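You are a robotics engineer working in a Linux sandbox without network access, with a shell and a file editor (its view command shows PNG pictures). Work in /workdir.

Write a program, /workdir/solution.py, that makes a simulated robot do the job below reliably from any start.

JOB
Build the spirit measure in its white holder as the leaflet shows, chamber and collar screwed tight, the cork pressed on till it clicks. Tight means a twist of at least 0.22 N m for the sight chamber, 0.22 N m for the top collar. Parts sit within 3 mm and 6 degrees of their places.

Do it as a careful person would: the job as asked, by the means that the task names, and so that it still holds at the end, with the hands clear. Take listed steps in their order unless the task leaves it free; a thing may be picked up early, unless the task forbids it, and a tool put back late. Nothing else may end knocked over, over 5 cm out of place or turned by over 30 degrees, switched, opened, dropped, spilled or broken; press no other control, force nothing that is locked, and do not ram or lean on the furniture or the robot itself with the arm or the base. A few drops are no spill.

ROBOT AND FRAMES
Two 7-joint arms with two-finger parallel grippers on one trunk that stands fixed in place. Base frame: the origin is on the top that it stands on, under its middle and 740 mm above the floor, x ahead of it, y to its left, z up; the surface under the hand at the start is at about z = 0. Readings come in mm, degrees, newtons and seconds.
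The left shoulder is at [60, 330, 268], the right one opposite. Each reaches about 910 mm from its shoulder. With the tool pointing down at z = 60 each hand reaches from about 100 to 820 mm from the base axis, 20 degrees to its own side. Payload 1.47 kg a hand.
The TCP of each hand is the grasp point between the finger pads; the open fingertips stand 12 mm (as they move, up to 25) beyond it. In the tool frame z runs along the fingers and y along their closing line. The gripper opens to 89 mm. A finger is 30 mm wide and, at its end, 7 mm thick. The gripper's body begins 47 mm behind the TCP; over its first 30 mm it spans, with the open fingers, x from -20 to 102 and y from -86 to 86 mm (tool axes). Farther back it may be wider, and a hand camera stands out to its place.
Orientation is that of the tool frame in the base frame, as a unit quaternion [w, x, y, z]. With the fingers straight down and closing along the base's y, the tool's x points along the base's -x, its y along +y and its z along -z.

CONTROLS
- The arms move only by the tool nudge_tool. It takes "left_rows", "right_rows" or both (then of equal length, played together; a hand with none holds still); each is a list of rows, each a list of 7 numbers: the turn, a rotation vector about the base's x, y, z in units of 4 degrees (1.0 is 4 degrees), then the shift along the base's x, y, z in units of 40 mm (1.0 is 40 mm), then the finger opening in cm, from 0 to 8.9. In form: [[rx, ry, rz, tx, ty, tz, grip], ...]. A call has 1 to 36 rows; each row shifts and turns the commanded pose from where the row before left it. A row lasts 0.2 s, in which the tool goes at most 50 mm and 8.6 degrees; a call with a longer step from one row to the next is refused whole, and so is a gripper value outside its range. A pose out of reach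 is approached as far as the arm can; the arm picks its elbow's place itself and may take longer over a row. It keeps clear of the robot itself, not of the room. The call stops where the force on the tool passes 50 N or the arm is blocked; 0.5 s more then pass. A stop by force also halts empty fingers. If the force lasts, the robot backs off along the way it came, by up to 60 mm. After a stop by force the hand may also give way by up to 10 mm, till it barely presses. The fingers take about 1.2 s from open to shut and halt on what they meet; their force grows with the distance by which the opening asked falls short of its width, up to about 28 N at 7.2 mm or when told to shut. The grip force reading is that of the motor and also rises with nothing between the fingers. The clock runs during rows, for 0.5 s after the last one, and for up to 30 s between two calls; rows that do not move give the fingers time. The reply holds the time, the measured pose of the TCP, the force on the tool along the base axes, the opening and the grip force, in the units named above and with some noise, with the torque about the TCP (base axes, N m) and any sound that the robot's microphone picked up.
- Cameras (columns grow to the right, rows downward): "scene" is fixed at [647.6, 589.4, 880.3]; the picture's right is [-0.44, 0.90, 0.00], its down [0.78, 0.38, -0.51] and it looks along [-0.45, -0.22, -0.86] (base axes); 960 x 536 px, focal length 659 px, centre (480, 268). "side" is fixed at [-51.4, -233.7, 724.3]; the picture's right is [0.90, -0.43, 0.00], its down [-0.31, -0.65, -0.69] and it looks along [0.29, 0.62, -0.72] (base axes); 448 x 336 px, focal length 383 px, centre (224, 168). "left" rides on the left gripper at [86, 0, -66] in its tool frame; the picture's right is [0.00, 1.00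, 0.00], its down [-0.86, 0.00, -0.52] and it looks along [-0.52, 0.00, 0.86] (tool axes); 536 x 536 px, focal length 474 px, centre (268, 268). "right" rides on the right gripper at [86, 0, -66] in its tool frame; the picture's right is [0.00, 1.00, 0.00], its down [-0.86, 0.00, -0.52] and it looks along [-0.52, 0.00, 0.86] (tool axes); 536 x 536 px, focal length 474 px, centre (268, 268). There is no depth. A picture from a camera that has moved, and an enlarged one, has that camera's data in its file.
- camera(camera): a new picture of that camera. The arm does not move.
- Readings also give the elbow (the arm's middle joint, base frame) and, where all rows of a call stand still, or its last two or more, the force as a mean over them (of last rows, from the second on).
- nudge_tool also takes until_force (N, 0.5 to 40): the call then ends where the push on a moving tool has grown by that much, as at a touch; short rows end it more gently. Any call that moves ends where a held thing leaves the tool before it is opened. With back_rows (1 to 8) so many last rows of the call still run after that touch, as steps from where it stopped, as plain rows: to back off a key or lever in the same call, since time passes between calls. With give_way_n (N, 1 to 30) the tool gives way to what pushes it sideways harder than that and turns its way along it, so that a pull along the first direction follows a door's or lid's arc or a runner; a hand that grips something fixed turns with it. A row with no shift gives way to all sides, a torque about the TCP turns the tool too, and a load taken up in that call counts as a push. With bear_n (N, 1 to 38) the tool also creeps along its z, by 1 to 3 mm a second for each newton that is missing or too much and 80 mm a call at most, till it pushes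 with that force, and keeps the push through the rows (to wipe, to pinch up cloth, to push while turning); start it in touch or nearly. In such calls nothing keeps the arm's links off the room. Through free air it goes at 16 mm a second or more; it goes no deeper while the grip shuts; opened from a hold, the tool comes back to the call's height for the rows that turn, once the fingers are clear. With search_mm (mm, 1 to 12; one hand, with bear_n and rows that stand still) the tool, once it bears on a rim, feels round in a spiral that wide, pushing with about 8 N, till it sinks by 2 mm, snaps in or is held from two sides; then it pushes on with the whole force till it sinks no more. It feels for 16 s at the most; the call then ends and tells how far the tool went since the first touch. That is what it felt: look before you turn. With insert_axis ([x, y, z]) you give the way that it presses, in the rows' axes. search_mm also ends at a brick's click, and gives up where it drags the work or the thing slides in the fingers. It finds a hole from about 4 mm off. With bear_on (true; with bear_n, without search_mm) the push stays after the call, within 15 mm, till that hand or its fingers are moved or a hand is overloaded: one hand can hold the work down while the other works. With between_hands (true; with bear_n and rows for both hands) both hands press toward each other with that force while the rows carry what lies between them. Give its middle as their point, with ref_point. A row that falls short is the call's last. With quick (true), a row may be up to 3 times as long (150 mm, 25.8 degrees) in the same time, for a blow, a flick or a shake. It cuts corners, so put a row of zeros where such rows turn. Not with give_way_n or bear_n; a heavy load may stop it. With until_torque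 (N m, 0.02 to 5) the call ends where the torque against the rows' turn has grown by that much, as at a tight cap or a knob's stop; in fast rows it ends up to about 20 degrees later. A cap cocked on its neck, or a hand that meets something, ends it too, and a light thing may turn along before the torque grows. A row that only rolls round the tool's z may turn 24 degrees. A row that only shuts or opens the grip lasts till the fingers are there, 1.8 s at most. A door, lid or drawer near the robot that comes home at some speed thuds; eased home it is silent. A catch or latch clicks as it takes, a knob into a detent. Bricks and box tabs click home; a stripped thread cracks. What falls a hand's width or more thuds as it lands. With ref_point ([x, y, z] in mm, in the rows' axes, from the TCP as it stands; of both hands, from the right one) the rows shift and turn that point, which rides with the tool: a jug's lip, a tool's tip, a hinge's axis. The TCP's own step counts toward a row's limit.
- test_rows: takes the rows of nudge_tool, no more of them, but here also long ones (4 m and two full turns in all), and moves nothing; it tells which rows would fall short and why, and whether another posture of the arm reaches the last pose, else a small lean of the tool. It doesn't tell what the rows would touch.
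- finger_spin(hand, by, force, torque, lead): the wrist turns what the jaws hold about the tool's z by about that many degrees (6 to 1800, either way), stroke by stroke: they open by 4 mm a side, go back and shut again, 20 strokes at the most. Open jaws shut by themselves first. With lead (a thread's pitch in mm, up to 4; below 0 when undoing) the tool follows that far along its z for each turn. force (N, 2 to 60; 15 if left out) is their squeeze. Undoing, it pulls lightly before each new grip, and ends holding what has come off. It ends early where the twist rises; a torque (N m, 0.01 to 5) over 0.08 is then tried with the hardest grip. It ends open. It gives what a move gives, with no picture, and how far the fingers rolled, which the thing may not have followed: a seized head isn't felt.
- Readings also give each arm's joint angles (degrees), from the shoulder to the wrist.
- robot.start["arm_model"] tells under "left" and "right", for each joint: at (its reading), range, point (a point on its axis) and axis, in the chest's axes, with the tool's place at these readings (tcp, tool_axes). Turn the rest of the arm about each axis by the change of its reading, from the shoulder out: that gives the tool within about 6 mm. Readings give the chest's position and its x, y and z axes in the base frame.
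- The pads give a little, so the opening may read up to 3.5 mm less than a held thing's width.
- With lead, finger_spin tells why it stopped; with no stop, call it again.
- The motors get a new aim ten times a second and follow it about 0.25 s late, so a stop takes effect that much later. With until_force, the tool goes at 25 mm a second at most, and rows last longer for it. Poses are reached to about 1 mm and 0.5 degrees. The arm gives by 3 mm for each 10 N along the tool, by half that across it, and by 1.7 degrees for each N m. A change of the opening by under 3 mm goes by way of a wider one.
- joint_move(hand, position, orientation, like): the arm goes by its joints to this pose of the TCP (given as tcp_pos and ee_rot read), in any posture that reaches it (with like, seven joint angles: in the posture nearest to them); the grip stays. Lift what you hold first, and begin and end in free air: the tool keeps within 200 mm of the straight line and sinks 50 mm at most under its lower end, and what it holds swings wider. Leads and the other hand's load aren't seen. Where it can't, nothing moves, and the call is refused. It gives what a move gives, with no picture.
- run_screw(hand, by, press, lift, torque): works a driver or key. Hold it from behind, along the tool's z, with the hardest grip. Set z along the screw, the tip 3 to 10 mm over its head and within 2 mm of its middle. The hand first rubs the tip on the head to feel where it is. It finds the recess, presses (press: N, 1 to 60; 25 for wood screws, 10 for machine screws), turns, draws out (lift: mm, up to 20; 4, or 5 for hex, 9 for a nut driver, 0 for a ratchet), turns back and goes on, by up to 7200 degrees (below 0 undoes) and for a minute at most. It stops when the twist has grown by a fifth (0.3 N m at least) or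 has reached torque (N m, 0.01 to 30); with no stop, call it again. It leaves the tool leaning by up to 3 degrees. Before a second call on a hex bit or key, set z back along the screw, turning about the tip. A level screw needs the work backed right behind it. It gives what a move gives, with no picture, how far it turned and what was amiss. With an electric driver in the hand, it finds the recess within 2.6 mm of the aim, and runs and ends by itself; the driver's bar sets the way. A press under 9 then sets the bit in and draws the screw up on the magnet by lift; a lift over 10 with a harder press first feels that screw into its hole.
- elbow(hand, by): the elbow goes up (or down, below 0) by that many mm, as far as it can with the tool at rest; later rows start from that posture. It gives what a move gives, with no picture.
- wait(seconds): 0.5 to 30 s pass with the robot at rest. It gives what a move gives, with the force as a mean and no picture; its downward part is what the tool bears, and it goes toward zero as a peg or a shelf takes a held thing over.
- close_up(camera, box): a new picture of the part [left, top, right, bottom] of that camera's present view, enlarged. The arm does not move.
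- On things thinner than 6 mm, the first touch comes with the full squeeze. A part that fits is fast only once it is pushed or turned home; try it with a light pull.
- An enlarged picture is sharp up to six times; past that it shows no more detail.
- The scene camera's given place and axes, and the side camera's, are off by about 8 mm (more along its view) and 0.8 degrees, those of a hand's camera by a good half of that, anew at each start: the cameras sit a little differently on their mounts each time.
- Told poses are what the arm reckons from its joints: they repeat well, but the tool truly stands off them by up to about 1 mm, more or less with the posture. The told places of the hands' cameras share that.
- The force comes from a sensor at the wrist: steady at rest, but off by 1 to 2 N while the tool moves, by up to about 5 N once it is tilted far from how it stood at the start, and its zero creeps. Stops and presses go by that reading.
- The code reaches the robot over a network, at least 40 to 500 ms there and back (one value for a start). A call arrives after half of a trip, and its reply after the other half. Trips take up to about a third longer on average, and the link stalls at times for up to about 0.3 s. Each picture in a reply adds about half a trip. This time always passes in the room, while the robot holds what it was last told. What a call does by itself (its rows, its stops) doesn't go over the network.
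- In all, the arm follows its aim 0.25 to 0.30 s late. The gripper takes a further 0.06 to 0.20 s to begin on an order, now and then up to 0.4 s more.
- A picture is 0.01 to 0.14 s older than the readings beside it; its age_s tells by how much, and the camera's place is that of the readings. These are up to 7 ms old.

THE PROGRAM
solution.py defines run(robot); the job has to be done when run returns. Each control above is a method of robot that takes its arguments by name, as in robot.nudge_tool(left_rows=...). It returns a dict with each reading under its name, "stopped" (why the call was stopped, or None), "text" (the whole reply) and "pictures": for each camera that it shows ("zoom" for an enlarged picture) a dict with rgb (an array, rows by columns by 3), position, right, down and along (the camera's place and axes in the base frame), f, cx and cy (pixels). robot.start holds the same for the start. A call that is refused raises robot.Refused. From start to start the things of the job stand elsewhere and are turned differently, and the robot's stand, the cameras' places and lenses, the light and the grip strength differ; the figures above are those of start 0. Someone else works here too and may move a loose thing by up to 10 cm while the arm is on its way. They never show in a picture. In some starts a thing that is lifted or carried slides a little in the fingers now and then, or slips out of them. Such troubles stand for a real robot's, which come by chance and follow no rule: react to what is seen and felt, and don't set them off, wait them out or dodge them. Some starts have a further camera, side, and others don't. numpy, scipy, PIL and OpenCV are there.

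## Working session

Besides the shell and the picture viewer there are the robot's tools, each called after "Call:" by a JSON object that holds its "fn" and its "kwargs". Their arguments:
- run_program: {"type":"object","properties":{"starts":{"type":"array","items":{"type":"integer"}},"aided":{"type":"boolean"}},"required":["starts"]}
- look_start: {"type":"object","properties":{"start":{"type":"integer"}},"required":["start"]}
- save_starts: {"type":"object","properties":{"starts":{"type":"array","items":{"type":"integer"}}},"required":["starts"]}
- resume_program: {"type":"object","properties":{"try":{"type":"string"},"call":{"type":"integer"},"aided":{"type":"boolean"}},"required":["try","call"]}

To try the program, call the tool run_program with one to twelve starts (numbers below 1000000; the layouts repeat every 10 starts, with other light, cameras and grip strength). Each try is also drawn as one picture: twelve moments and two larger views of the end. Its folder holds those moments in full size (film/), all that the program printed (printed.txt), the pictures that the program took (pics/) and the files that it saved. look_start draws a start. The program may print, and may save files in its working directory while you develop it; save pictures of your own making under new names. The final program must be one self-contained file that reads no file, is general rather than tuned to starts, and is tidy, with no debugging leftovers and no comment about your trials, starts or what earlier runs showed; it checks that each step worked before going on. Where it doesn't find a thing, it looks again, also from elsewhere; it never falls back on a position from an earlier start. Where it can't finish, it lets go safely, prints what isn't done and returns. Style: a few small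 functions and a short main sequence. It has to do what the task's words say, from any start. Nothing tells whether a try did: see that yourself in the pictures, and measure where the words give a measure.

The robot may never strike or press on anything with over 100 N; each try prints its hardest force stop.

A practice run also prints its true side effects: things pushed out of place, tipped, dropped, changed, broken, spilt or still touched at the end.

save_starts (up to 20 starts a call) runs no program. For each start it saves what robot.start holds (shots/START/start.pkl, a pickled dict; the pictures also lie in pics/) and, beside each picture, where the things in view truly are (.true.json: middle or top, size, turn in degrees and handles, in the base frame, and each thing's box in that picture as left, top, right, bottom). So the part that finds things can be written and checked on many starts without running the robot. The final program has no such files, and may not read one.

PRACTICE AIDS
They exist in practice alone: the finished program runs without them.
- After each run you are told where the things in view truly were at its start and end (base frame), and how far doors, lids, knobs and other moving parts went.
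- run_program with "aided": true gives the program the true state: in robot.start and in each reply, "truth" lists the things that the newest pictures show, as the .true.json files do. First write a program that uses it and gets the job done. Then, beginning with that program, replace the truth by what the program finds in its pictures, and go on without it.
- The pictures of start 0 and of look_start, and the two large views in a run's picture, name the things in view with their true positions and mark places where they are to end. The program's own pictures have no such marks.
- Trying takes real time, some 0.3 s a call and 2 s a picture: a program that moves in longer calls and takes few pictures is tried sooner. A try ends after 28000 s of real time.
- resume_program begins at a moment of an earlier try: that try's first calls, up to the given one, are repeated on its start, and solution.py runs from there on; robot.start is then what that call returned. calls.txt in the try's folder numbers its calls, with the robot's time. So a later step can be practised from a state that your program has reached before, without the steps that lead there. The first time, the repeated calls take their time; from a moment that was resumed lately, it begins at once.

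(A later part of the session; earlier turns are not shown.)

View /tmp/m0.png

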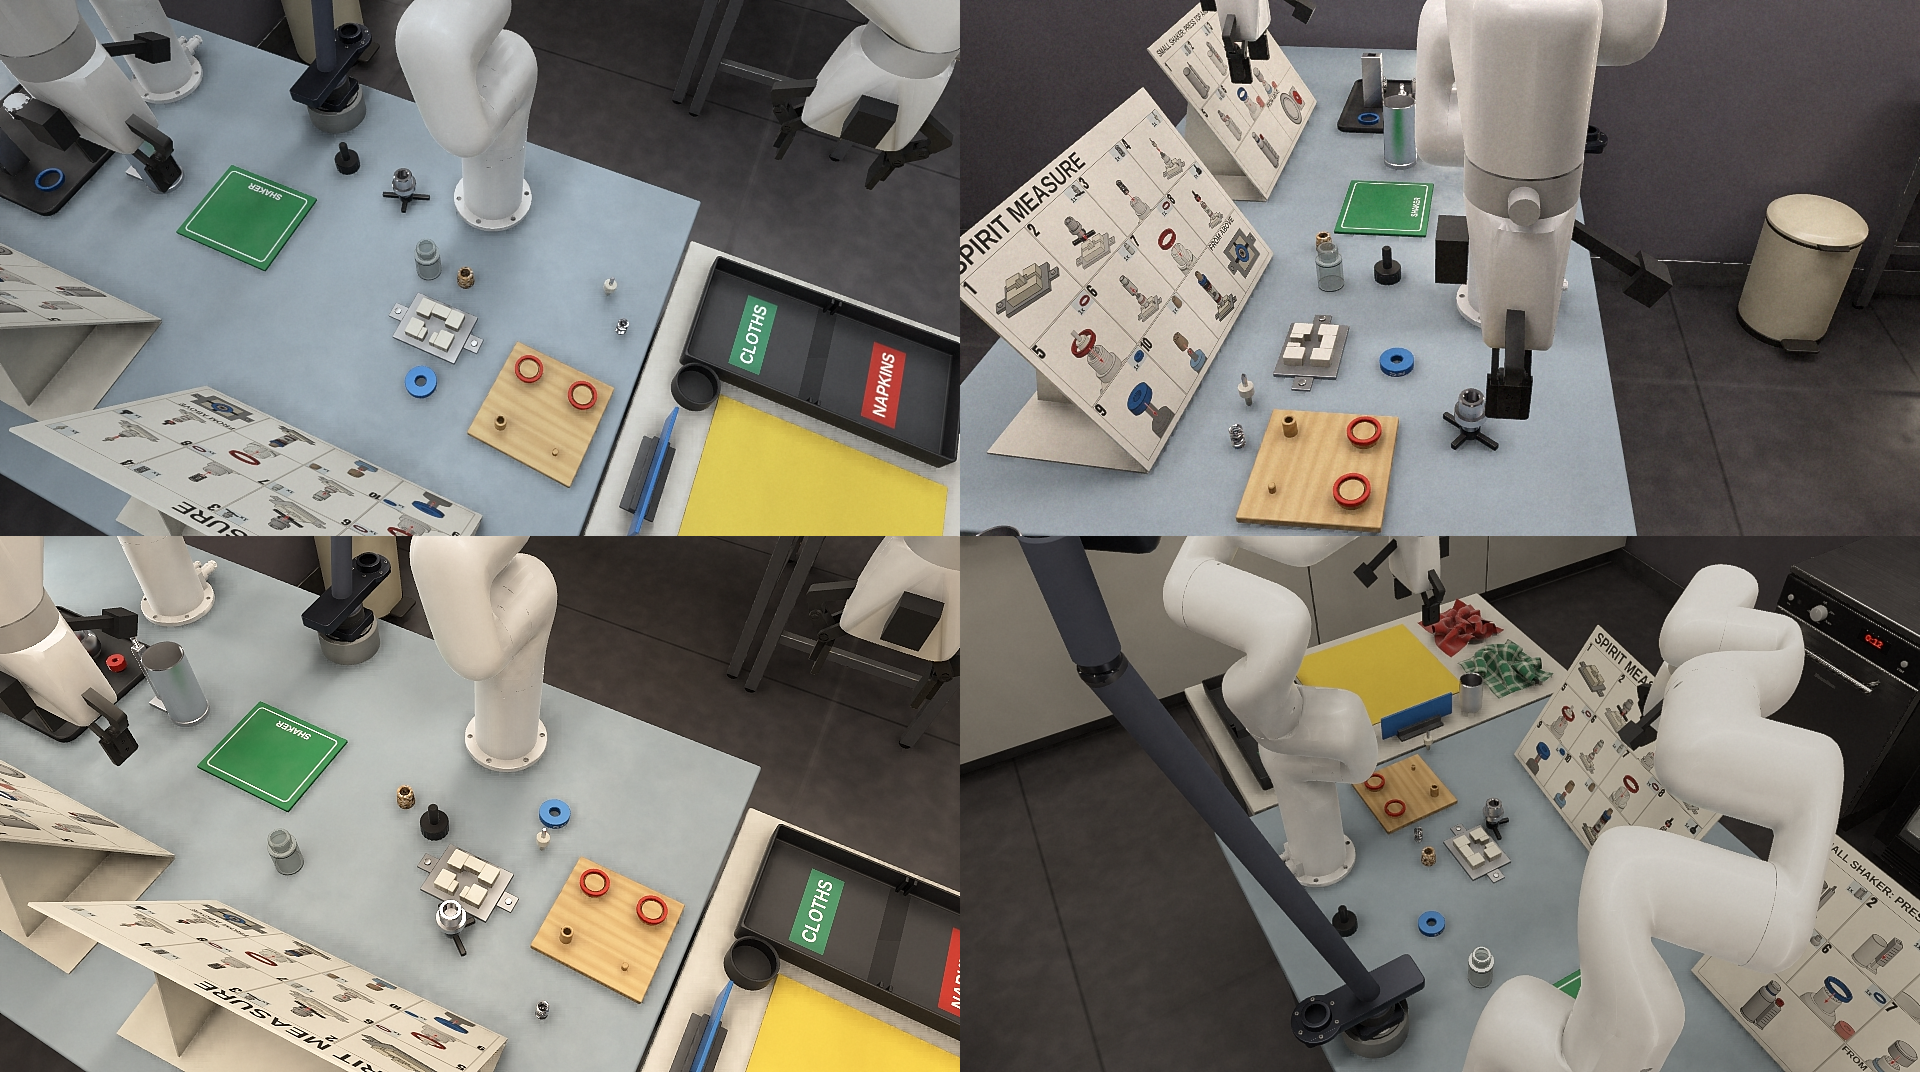

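View /tmp/m1.png

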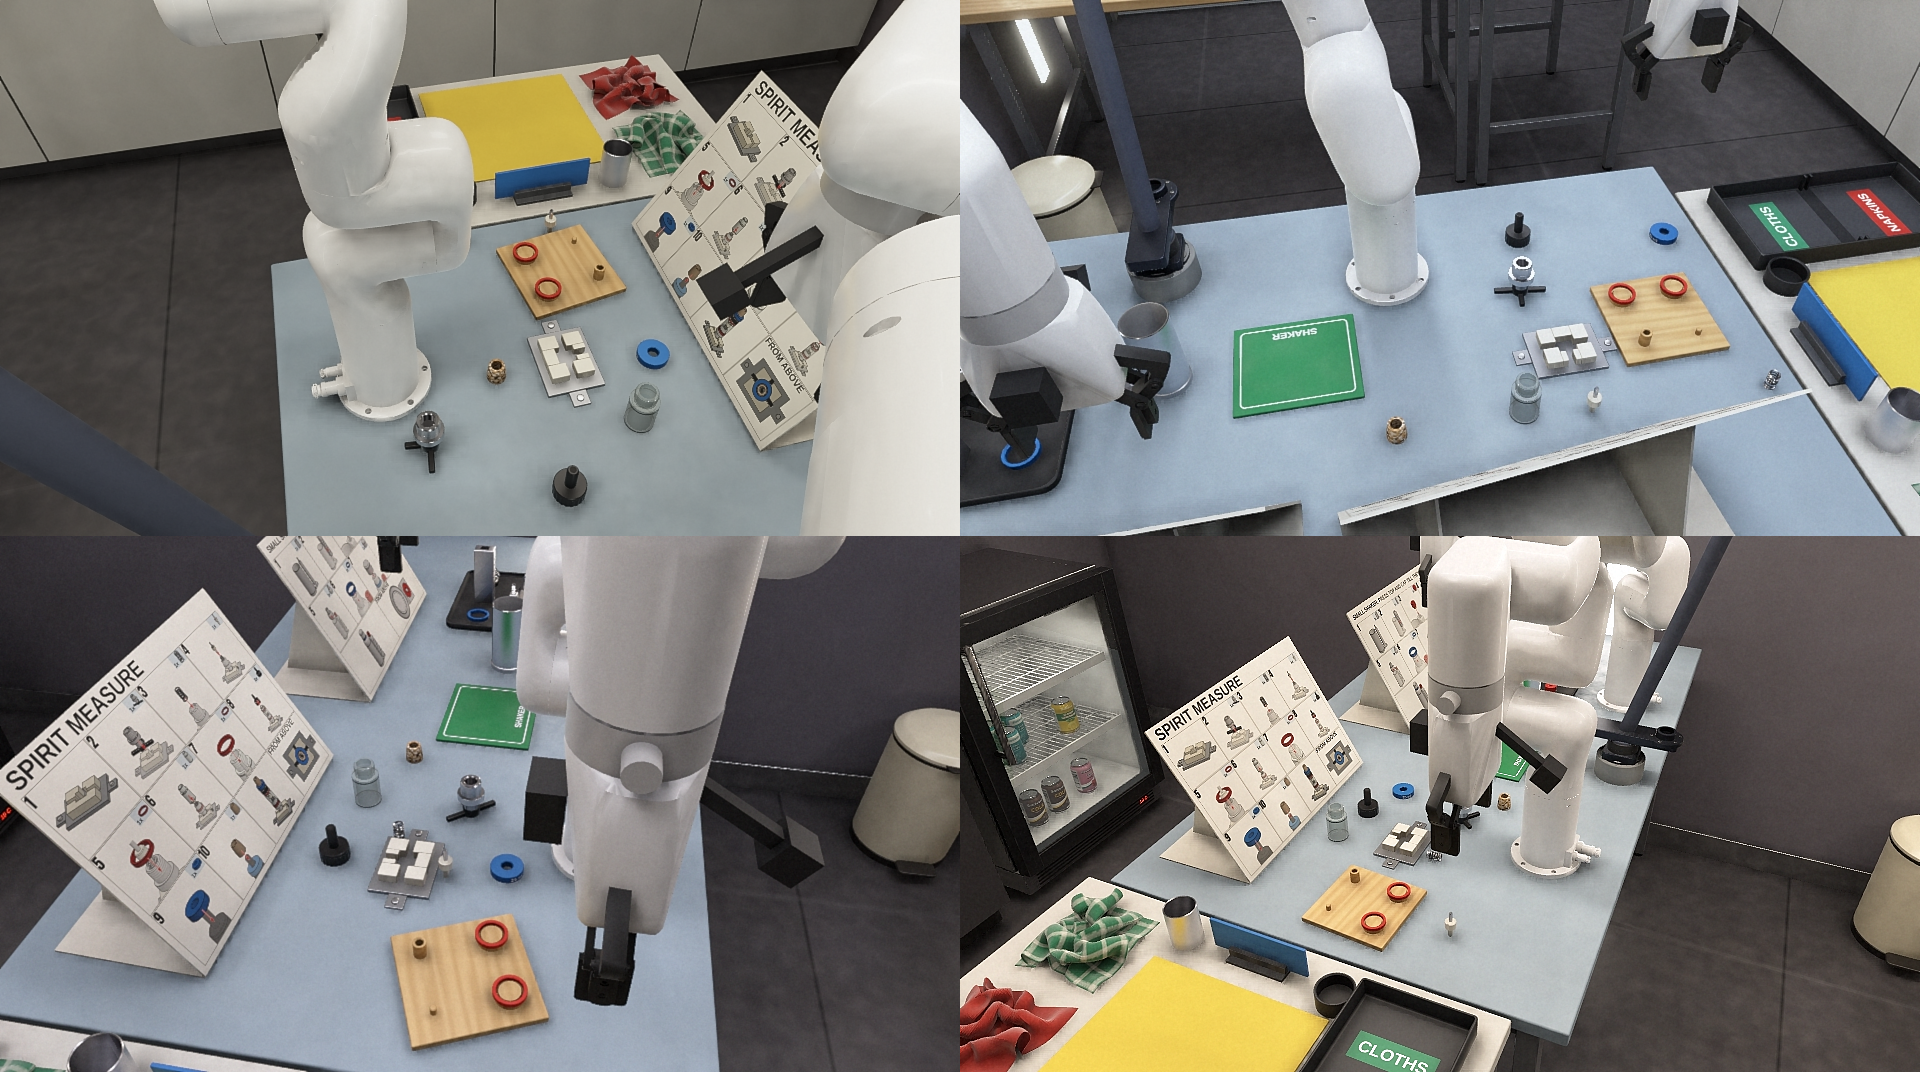

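View /tmp/m2.png

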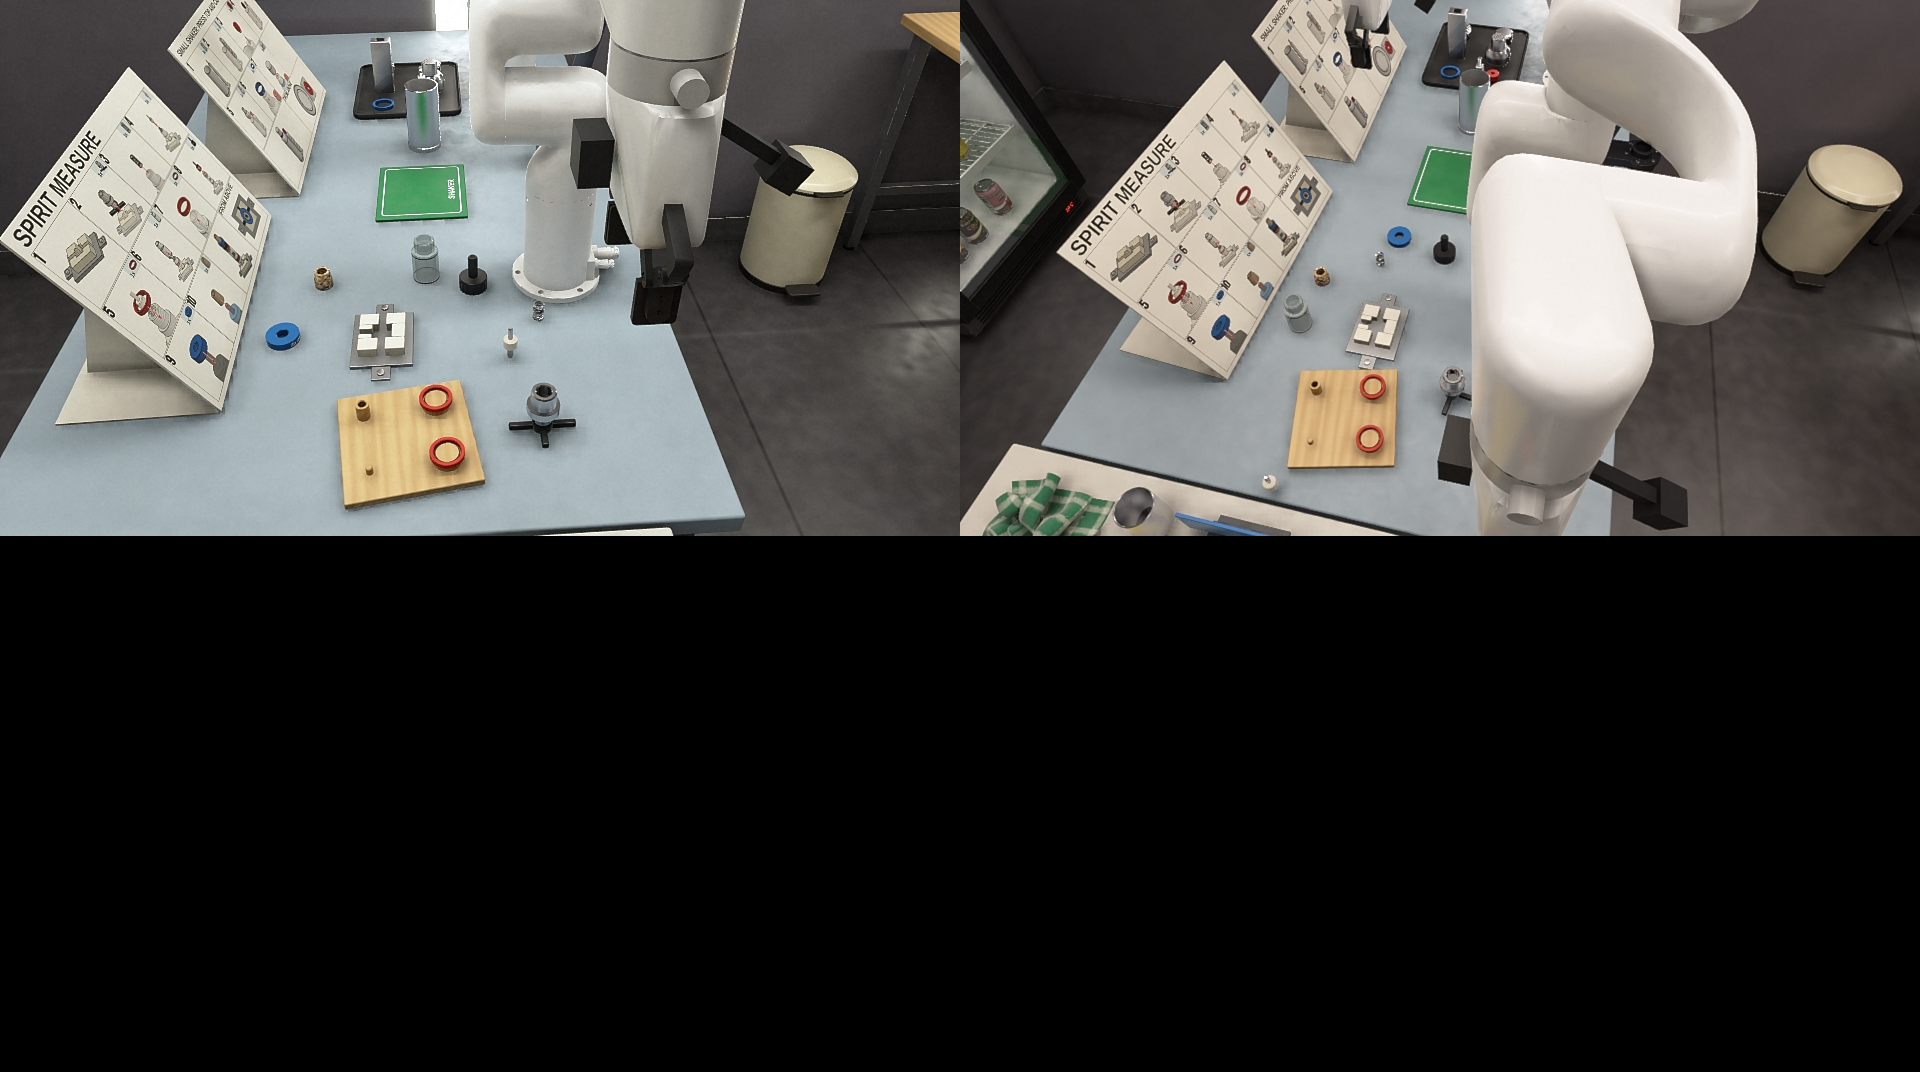

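```bash
cd /workdir; cat > solution.py <<'EOF'
import numpy as np
from PIL import Image
from scipy.spatial.transform import Rotation as Rot

def rot(q): return Rot.from_quat([q[1],q[2],q[3],q[0]])
def quat(r):
    x,y,z,w=r.as_quat(); return [w,x,y,z]

def run(robot):
    s=robot.start
    print(s.get('truth'))
    # leaflet from the scene camera
    p=s['pictures']['scene']
    for i,box in enumerate([[0,80,200,280],[120,80,320,280],[0,200,200,400],[120,200,320,400],[60,280,260,480]]):
        r=robot.close_up(camera='scene',box=box)
        print(r['text'], r['pictures']['zoom']['rgb'].shape)
    down=Rot.from_quat([0,1,0,0])
    r=robot.joint_move(hand='left',position=[300,500,260],orientation=quat(down))
    print(r['text'])
    R=Rot.from_euler('y',-25,degrees=True)*down
    r=robot.joint_move(hand='left',position=[330,440,260],orientation=quat(R))
    print(r['text'])
    r=robot.camera(camera='left')
    print(r['text'])
    for box in [[0,0,268,268],[268,0,536,268],[0,200,268,468],[268,200,536,468],[134,100,402,368]]:
        r=robot.close_up(camera='left',box=box)
        print(r['pictures']['zoom']['rgb'].shape)
EOF
```

```text
(no output)
```

Call:
{"fn": "run_program", "kwargs": {"starts": [1], "aided": true}}

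```text
start 1: the program ran to its end; ended at 10 s after 13 calls; force stops 0; side effects: none; picture: runs/002_start1/film.png
truly, at the start (base frame, mm): valve body middle [99.0, 578.0, 30.0], turned -36.0 degrees; valve spring middle [357.0, 609.0, 13.0], turned -84.0 degrees; plunger middle [362.0, 548.0, 25.0], turned 141.0 degrees; chamber seal middle [214.0, 677.0, 21.0], turned 0.0 degrees; chamber seal middle [214.0, 597.0, 21.0], turned 0.0 degrees; size ring middle [192.0, 466.0, 6.0], turned 9.0 degrees; sight chamber middle [308.0, 305.0, 34.0], turned -45.0 degrees; top collar middle [228.0, 280.0, 27.0], turned 27.0 degrees; bottle cork middle [336.0, 214.0, 13.0], turned -36.0 degrees; shaker leaflet middle [559.0, -130.0, 133.0], turned -90.0 degrees; shaker mat middle [255.0, 85.0, 3.0], turned -90.0 degrees; drying board middle [254.0, 637.0, 16.0], turned -90.0 degrees; small shaker middle [250.0, -103.0, 68.0], turned -90.0 degrees; linen organiser middle [152.0, 960.0, 18.0], turned -180.0 degrees; divider middle [380.0, 795.0, 34.0], turned 180.0 degrees; measure leaflet middle [522.0, 441.0, 133.0], turned -94.0 degrees
truly, at the end (base frame, mm): valve body middle [99.0, 578.0, 30.0], turned -36.0 degrees; valve spring middle [357.0, 609.0, 13.0], turned -84.0 degrees; plunger middle [362.0, 548.0, 25.0], turned 141.0 degrees; chamber seal middle [214.0, 677.0, 21.0], turned 0.0 degrees; chamber seal middle [214.0, 597.0, 21.0], turned 0.0 degrees; size ring middle [192.0, 466.0, 6.0], turned 9.0 degrees; sight chamber middle [308.0, 305.0, 34.0], turned -45.0 degrees; top collar middle [228.0, 280.0, 27.0], turned 27.0 degrees; bottle cork middle [336.0, 214.0, 13.0], turned -36.0 degrees; measure leaflet middle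 [522.0, 441.0, 133.0], turned -94.0 degrees; shaker leaflet middle [559.0, -130.0, 133.0], turned -90.0 degrees; shaker mat middle [255.0, 85.0, 3.0], turned -90.0 degrees; drying board middle [254.0, 637.0, 16.0], turned -90.0 degrees; small shaker middle [250.0, -103.0, 68.0], turned -90.0 degrees; divider middle [380.0, 795.0, 34.0], turned 180.0 degrees; neck seal middle [335.0, -252.0, 9.0], turned 0.0 degrees
, 6.0]}, {'name': 'drying board', 'centre': [254.0, 637.0, 16.0], 'size': [150.0, 150.0, 32.0], 'yaw': -90.0, 'tilt': 0, 'foot_top_z': [0.0, 32.0]}, {'name': 'small shaker', 'centre': [250.0, -103.0, 68.0], 'size': [96.0, 61.0, 135.0], 'yaw': -90.0, 'tilt': 0, 'foot_top_z': [0.0, 135.0]}, {'name': 'linen organiser', 'centre': [152.0, 960.0, 18.0], 'size': [235.0, 350.0, 35.0], 'yaw': -180.0, 'tilt': 0, 'foot_top_z': [0.0, 35.0]}, {'name': 'divider', 'centre': [380.0, 795.0, 34.0], 'size': [165.0, 5.0, 55.0], 'yaw': 180.0, 'tilt': 0, 'foot_top_z': [6.0, 61.0]}, {'name': 'measure leaflet', 'centre': [522.0, 441.0, 133.0], 'size': [420.0, 193.0, 265.0], 'yaw': -94.0, 'tilt': 0, 'foot_top_z': [0.0, 265.0]}]
2.68 times; it has an f, cx and cy of its own (536, 960, 3)
2.68 times; it has an f, cx and cy of its own (536, 960, 3)
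2.68 times; it has an f, cx and cy of its own (536, 960, 3)
2.68 times; it has an f, cx and cy of its own (536, 960, 3)
2.68 times; it has an f, cx and cy of its own (536, 960, 3)
t: 4.8
left_tcp_pos: [300.1, 499.7, 259.9]
left_ee_rot: [0.0, 0.002, 1.0, -0.001]
left_contact_force: [-0.2, 0.0, 0.0]
left_ft_torque: [-0.02, -0.03, -0.01]
left_finger_gap: 88.8
left_gripper_force: 0.2
left_joint angles: [-68.7, -41.2, 26.1, 143.1, 17.5, 75.9, 127.0]
left_elbow: [23.9, 175.1, 518.9]
right_tcp_pos: [455.0, 81.8, 247.4]
right_ee_rot: [-0.001, 0.0, 1.0, -0.001]
right_contact_force: [0.0, 0.0, 0.0]
right_ft_torque: [0.01, -0.01, 0.0]
right_finger_gap: 88.8
right_gripper_force: 0.0
right_joint angles: [43.0, 19.1, 3.9, 89.1, -1.3, 71.9, -132.9]
right_elbow: [163.9, -228.0, 527.9]
chest position: [-0.0, -0.0, 268.0]
chest axes: [[1.0, -0.0001, 0.0], [0.0001, 1.0, 0.0], [0.0, 0.0, 1.0]]
t: 6.4
left_tcp_pos: [329.8, 439.8, 259.9]
left_ee_rot: [0.216, 0.001, 0.976, 0.001]
left_contact_force: [0.2, 0.2, -0.3]
left_ft_torque: [-0.03, -0.01, -0.01]
left_finger_gap: 88.8
left_gripper_force: 0.0
left_joint angles: [-56.1, -62.1, 19.5, 160.5, 37.9, 65.1, 124.1]
left_elbow: [-57.1, 125.1, 449.1]
right_tcp_pos: [454.8, 82.1, 247.4]
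right_ee_rot: [-0.001, 0.0, 1.0, -0.001]
right_contact_force: [-0.2, 0.0, -0.1]
right_ft_torque: [0.0, -0.04, 0.0]
right_finger_gap: 88.8
right_gripper_force: 0.1
right_joint angles: [43.0, 19.1, 3.9, 89.1, -1.3, 71.9, -132.9]
right_elbow: [163.9, -228.0, 527.9]
chest position: [-0.0, 0.1, 268.0]
chest axes: [[1.0, 0.0, 0.0], [0.0, 1.0, 0.0], [0.0, 0.0, 1.0]]
taken
(536, 536, 3)
(536, 536, 3)
(536, 536, 3)
(536, 536, 3)
(536, 536, 3)
```

```bash
cd /workdir; ls -R runs/002_start1 | head -60; cat runs/002_start1/calls.txt
```

```text
runs/002_start1:
calls.txt
film
film.png
pics
printed.txt
solution.py

runs/002_start1/film:
00_0s.png
01_0s.png
02_0s.png
03_6s.png
04_6s.png
05_6s.png
06_6s.png
07_6s.png
08_6s.png
09_10s.png
10_10s.png
11_10s.png

runs/002_start1/pics:
000_left.json
000_left.png
000_right.json
000_right.png
000_scene.json
000_scene.png
000_side.json
000_side.png
001_zoom.json
001_zoom.png
002_zoom.json
002_zoom.png
003_zoom.json
003_zoom.png
004_zoom.json
004_zoom.png
005_zoom.json
005_zoom.png
009_left.json
009_left.png
010_zoom.json
010_zoom.png
011_zoom.json
011_zoom.png
012_zoom.json
012_zoom.png
013_zoom.json
013_zoom.png
014_zoom.json
014_zoom.png
1 0.3 s close_up
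2 0.9 s close_up
3 1.5 s close_up
4 2.1 s close_up
5 2.7 s close_up
6 4.8 s joint_move
7 6.4 s joint_move
8 6.8 s camera
9 7.3 s close_up
10 8.0 s close_up
11 8.5 s close_up
12 9.1 s close_up
13 9.7 s close_up
```

View /workdir/runs/002_start1/film.png

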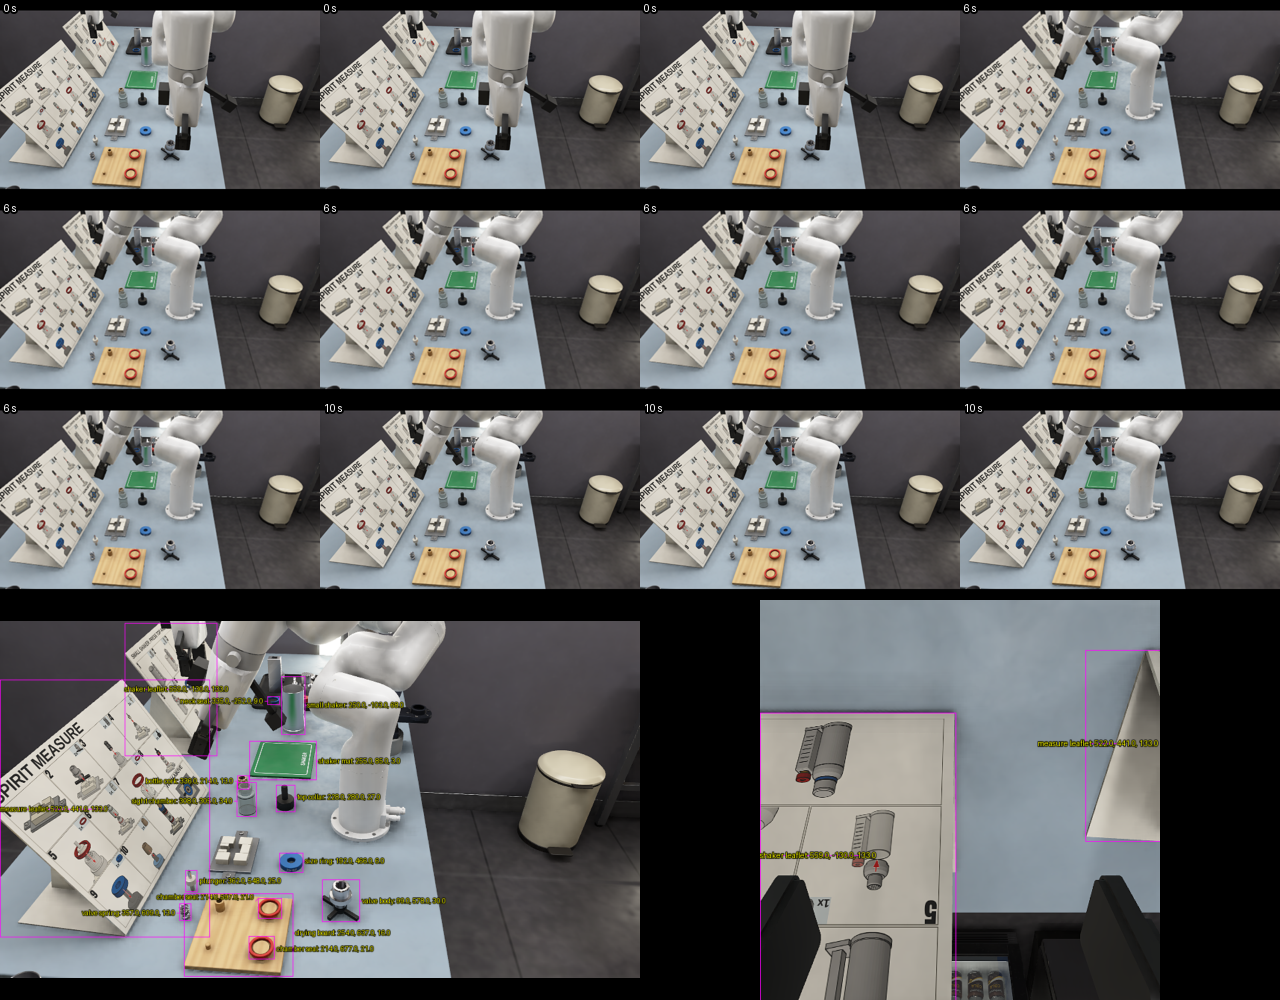

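```bash
cd /workdir; mkdir -p tools; cat > tools/mont.py <<'EOF'
#!/usr/bin/env python3
# mont.py out cols [-r180] [-s scale] files...
import sys, numpy as np
from PIL import Image, ImageDraw
a=sys.argv[1:]; out=a.pop(0); cols=int(a.pop(0)); r180=False; sc=1
while a[0].startswith('-'):
    o=a.pop(0)
    if o=='-r180': r180=True
    if o=='-s': sc=float(a.pop(0))
ims=[Image.open(f).convert('RGB') for f in a]
if r180: ims=[i.rotate(180) for i in ims]
ims=[i.resize((int(i.width*sc),int(i.height*sc)),Image.LANCZOS) for i in ims]
w=max(i.width for i in ims); h=max(i.height for i in ims)
rows=(len(ims)+cols-1)//cols
M=Image.new('RGB',(w*cols,h*rows))
for k,(i,f) in enumerate(zip(ims,a)):
    ImageDraw.Draw(i).text((3,3),f.replace('runs/','').replace('pics/','').replace('.png','')[-40:],fill=(255,255,0))
    M.paste(i,((k%cols)*w,(k//cols)*h))
M.save(out)
EOF
chmod +x tools/mont.py; P=runs/002_start1/pics; tools/mont.py /tmp/a.png 3 -r180 $P/009_left.png $P/01[0-4]_zoom.png; tools/mont.py /tmp/b.png 2 $P/00[1-5]_zoom.png
```

```text
(no output)
```

View /tmp/a.png

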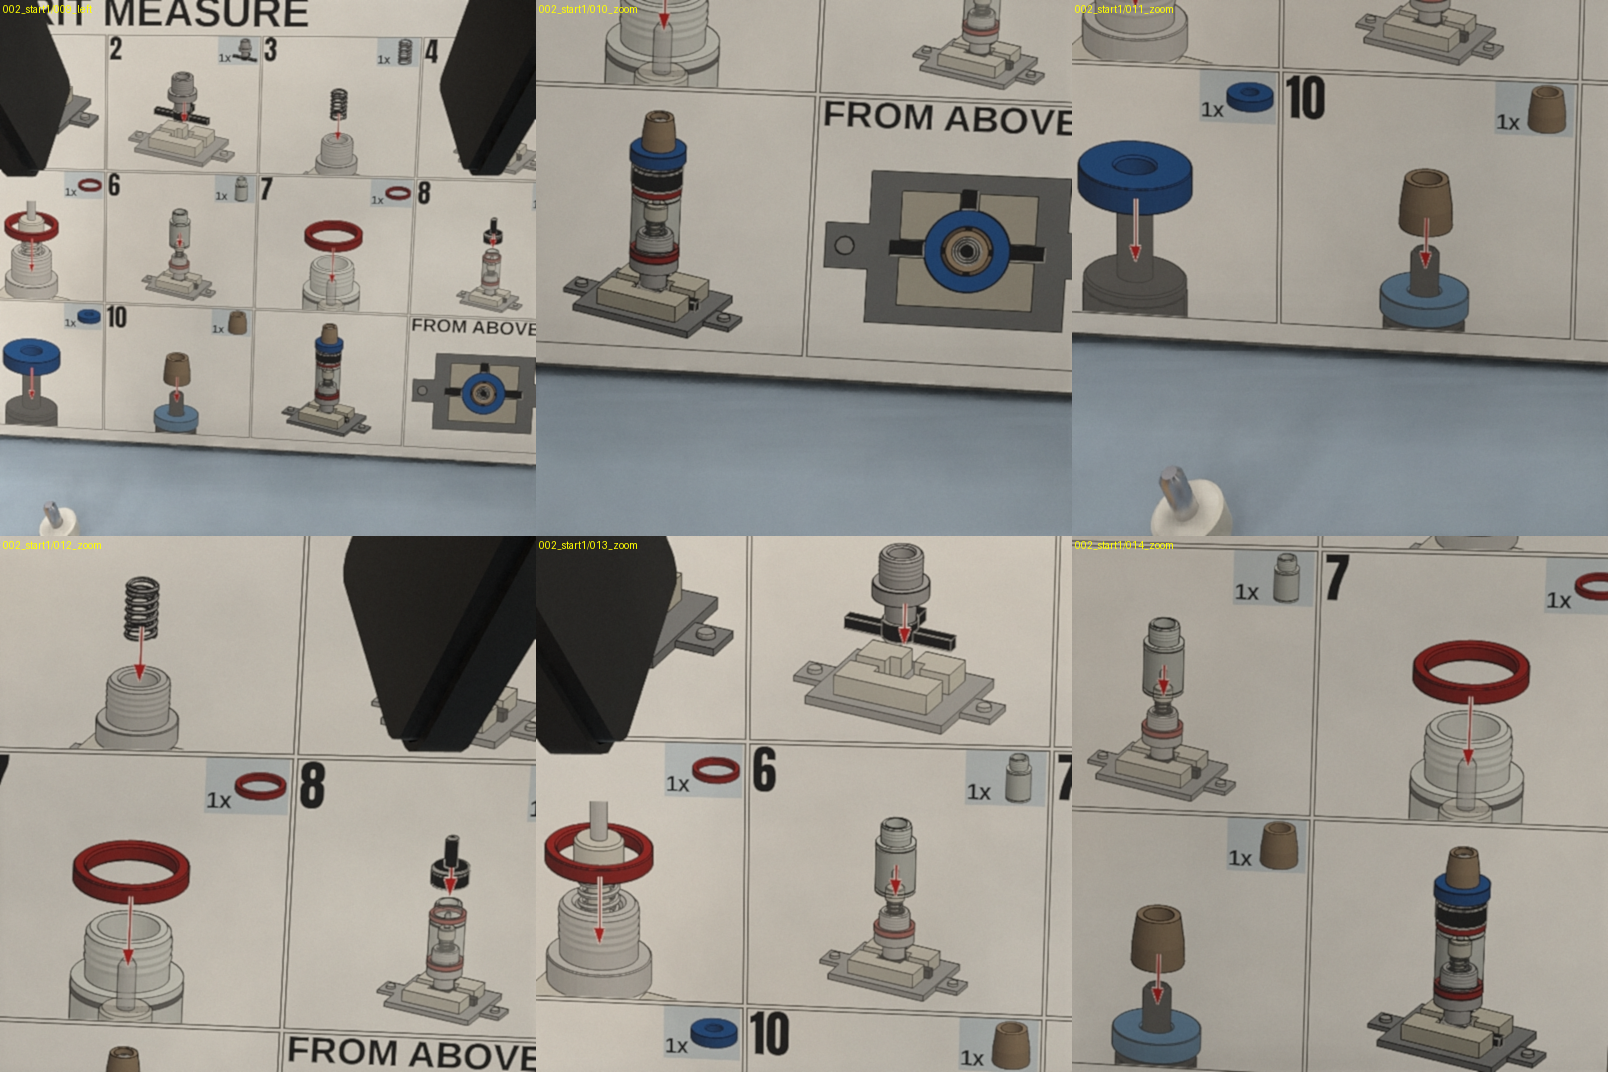

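View /tmp/b.png

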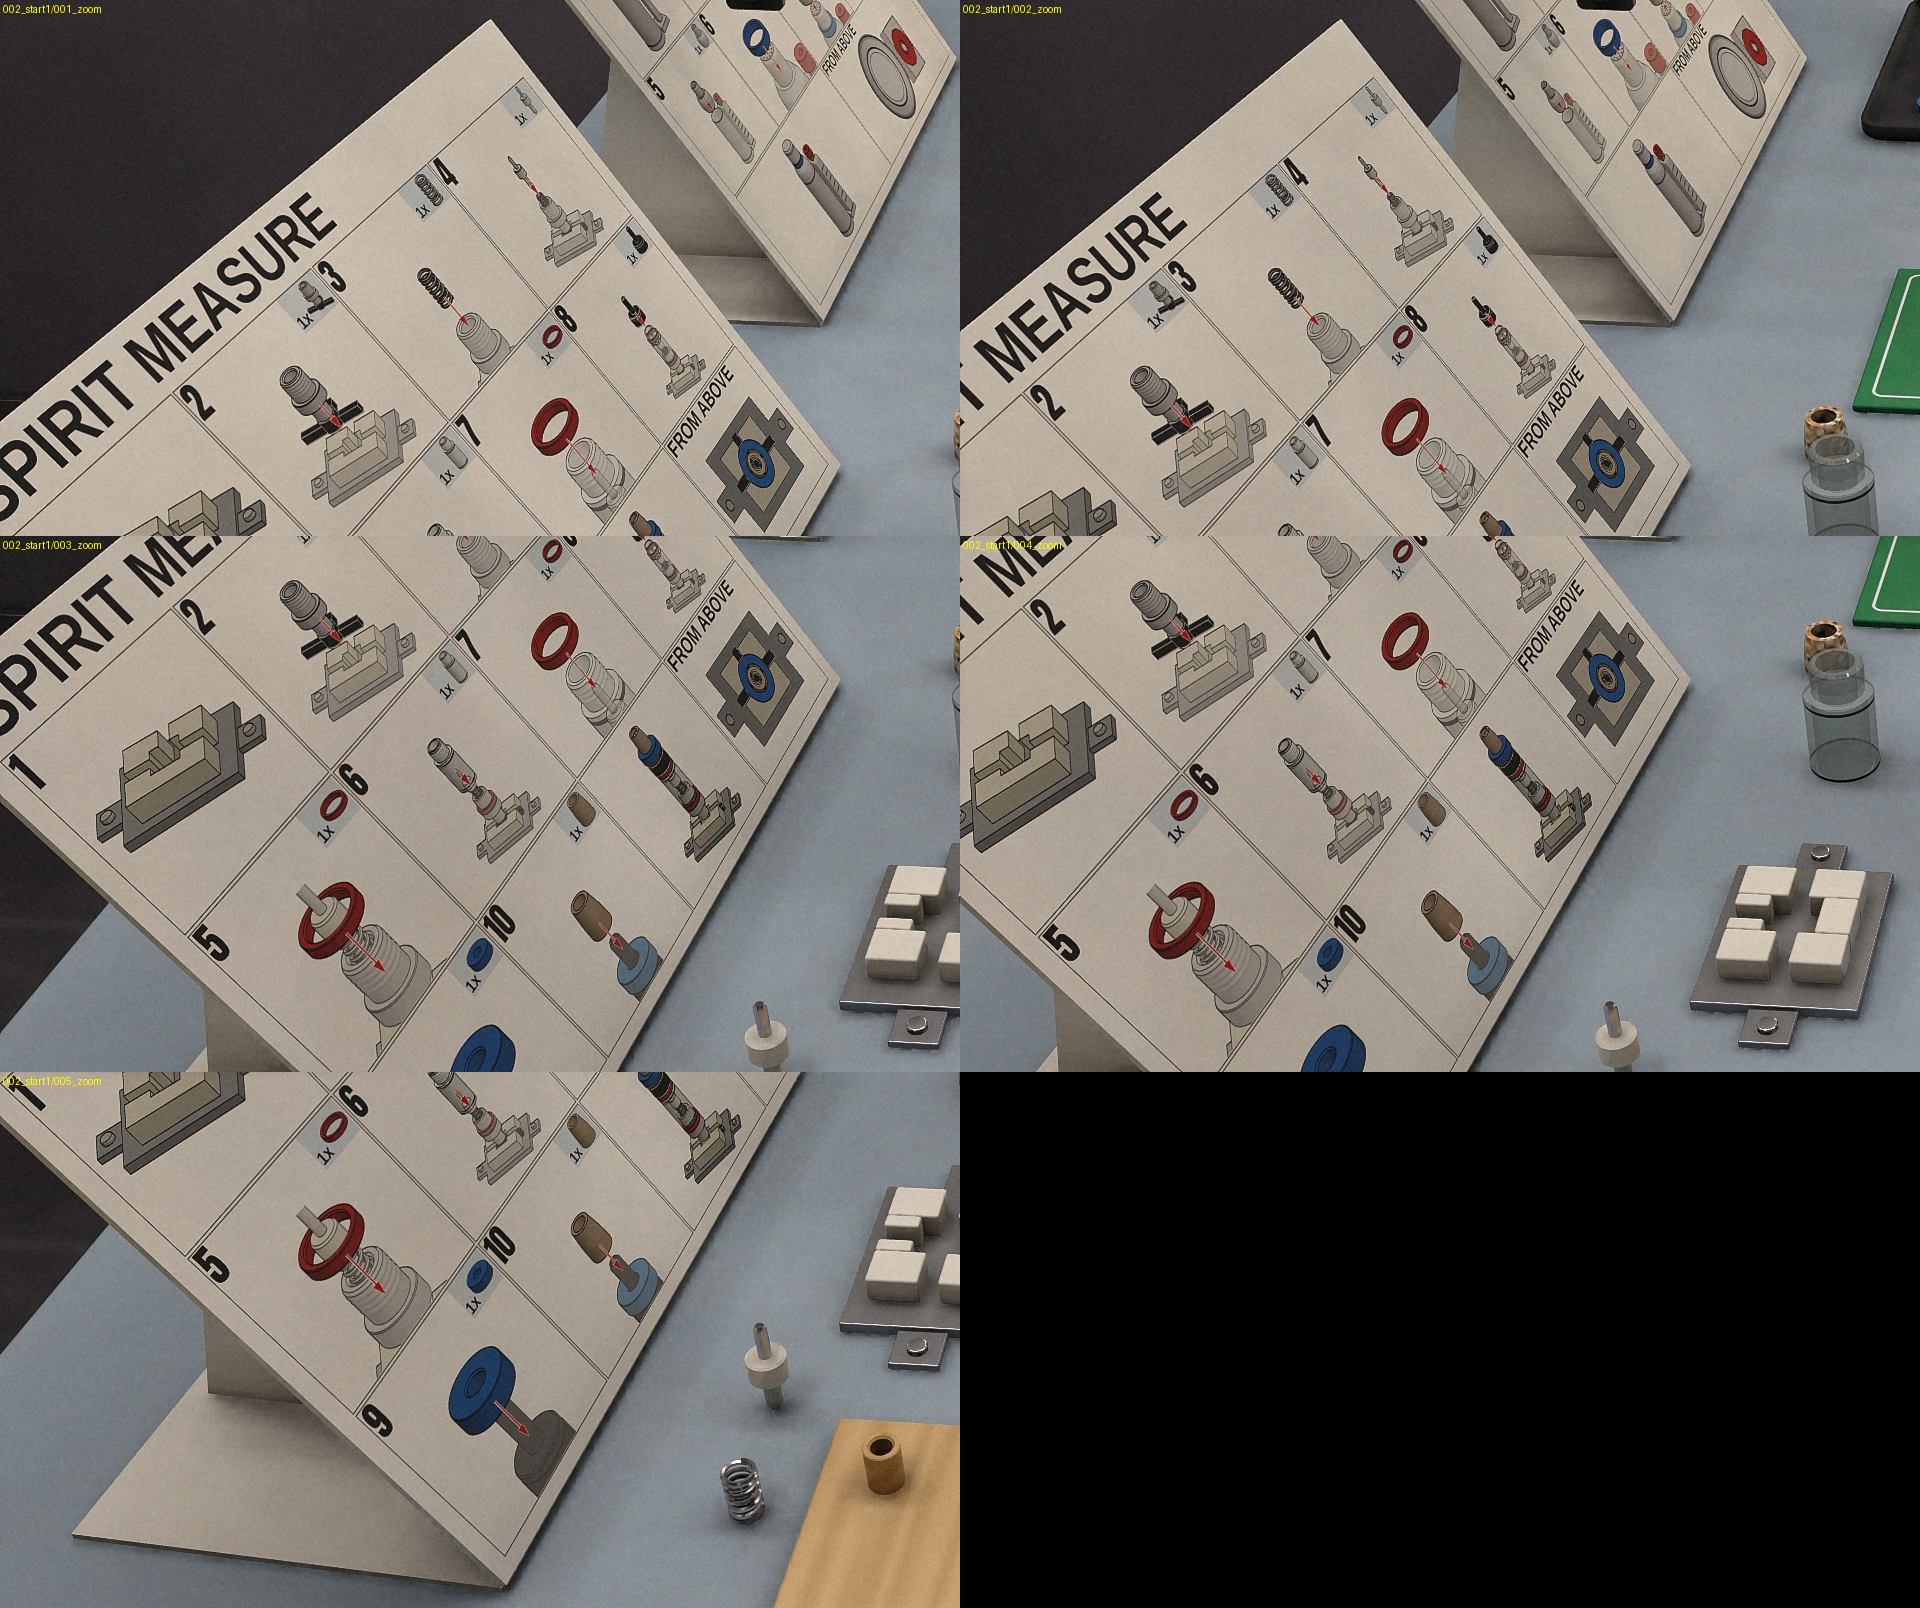

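```bash
cd /workdir; mkdir -p dev; cat > dev/lib0.py <<'EOF'
import numpy as np, pickle
from PIL import Image
from scipy.spatial.transform import Rotation as Rot

def rot(q): return Rot.from_quat([q[1],q[2],q[3],q[0]])
def quat(r):
    x,y,z,w=r.as_quat(); return [float(w),float(x),float(y),float(z)]
DOWN=Rot.from_quat([0,1,0,0])
def tool(yaw=0,pitch=0,roll=0):
    # pitch>0: fingers point toward tool -x (the camera leans flatter)
    return Rot.from_euler('z',yaw,degrees=True)*Rot.from_euler('y',-pitch,degrees=True)*Rot.from_euler('x',roll,degrees=True)*DOWN
class Bot:
    def __init__(s,robot):
        s.r=robot; s.last=robot.start; s.grip={'left':8.9,'right':8.9}; s.log=[]
    def pose(s,h='left'):
        return np.array(s.last[h+'_tcp_pos']),rot(s.last[h+'_ee_rot'])
    def call(s,name,**k):
        r=getattr(s.r,name)(**k)
        if 'left_tcp_pos' in r: s.last=r
        return r
    def rows(s,h,p,R,step=45,ang=8):
        p0,R0=s.pose(h)
        d=np.asarray(p,float)-p0; w=(R*R0.inv()).as_rotvec(degrees=True) if R is not None else np.zeros(3)
        n=max(1,int(np.ceil(max(np.linalg.norm(d)/step,np.linalg.norm(w)/ang))))
        return [[*map(float,w/n/4),*map(float,d/n/40),s.grip[h]]]*n
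    def go(s,p,R=None,h='left',step=45,ang=8,**k):
        rows=s.rows(h,p,R,step,ang)
        for i in range(0,len(rows),36):
            r=s.call('nudge_tool',**{h+'_rows':rows[i:i+36]},**k)
            if r['stopped']: break
        p1,R1=s.pose(h)
        print('go',h,np.round(p,1),'->',p1,'rot err',None if R is None else round(np.degrees((R*R1.inv()).magnitude()),2),r['stopped'],'F',r[h+'_contact_force'],'gap',r[h+'_finger_gap'],'q',r[h+'_joint angles'], list(r.get('pictures',{})))
        return r
    def jaws(s,g,h='left'):
        s.grip[h]=g/10
        r=s.call('nudge_tool',**{h+'_rows':[[0,0,0,0,0,0,g/10]]})
        print('jaws',g,r[h+'_finger_gap'],r[h+'_gripper_force'],r[h+'_contact_force'],r['stopped'])
        return r
    def pic(s,cam='left',tag=''):
        r=s.r.camera(camera=cam); p=r['pictures'][cam]
        s.log.append((tag,cam,p,s.last[(cam if cam in('left','right') else 'left')+'_tcp_pos'],s.last[(cam if cam in('left','right') else 'left')+'_ee_rot']))
        return p
    def zoom(s,cam,P,mm,tag=''):
        # zoom on world point
        if cam in('left','right'):
            p,R=s.pose(cam); c=p+R.apply([86,0,-66]); ax=R.apply([[0,1,0],[-.8565,0,-.5162],[-.5162,0,.8565]]); f=473.9;cx=cy=268
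        else:
            q=s.r.start['pictures'][cam]; c=q['position']; ax=np.array([q['right'],q['down'],q['along']]); f=q['f'];cx=q['cx'];cy=q['cy']
        v=ax@(np.asarray(P)-c); u=np.array([cx,cy])+f*v[:2]/v[2]; hw=f*mm/2/v[2]
        u=np.clip(u,hw,np.array([2*cx,2*cy])-hw)
        r=s.r.close_up(camera=cam,box=[int(u[0]-hw),int(u[1]-hw),int(u[0]+hw),int(u[1]+hw)]); z=r['pictures']['zoom']
        h=cam if cam in('left','right') else 'left'
        s.log.append((tag,cam,z,s.last[h+'_tcp_pos'],s.last[h+'_ee_rot']))
        return z
    def save(s): pickle.dump(s.log,open('log.pkl','wb'))
EOF
cat > dev/e1.py <<'EOF'
def run(robot):
    b=Bot(robot)
    T={t['name']:np.array(t['centre']) for t in robot.start['truth']}
    b.go([250,560,250],tool(0))
    print(b.last['text'])
    b.go([250,560,250],tool(0))
    # holder from above, several yaws
    H=np.array([295,470,20])
    for yaw in (0,90,-90,):
        R=tool(yaw)
        b.go(H+[0,0,110],R); b.pic(tag='holder')
    b.go(H+[0,0,150],tool(0))
    for name,yaw in (('plunger',0),('valve spring',0),('chamber seal',0),('valve body',90),('sight chamber',0),('top collar',-30),('bottle cork',0),('size ring',45)):
        P=T[name]
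        R=tool(yaw,10)
        b.go([*b.pose()[0][:2],160],None)
        b.go([*(P-R.apply([0,0,90]))[:2],160],R)
        b.go(P-R.apply([0,0,90]),R)
        b.zoom('left',P,100 if name in('valve body','sight chamber') else 70,name)
    b.save()
    # reach tests
    b.go([*b.pose()[0][:2],160],None)
    b.go([330,330,160],tool(0))
    for pitch in (0,-15,-30,-45):
      for yaw in (0,90,180,-90):
        R=Rot.from_euler('y',-pitch,degrees=True)*tool(yaw)
        rows=b.rows('left',[330,330,30],R,1000,1000)+[[0,0,0,-0.25,0,0,3]]*20
        r=robot.test_rows(left_rows=rows)
        print(pitch,yaw,r['text'])
    print(r.keys())
EOF
cat dev/lib0.py dev/e1.py > solution.py
```

```text
(no output)
```

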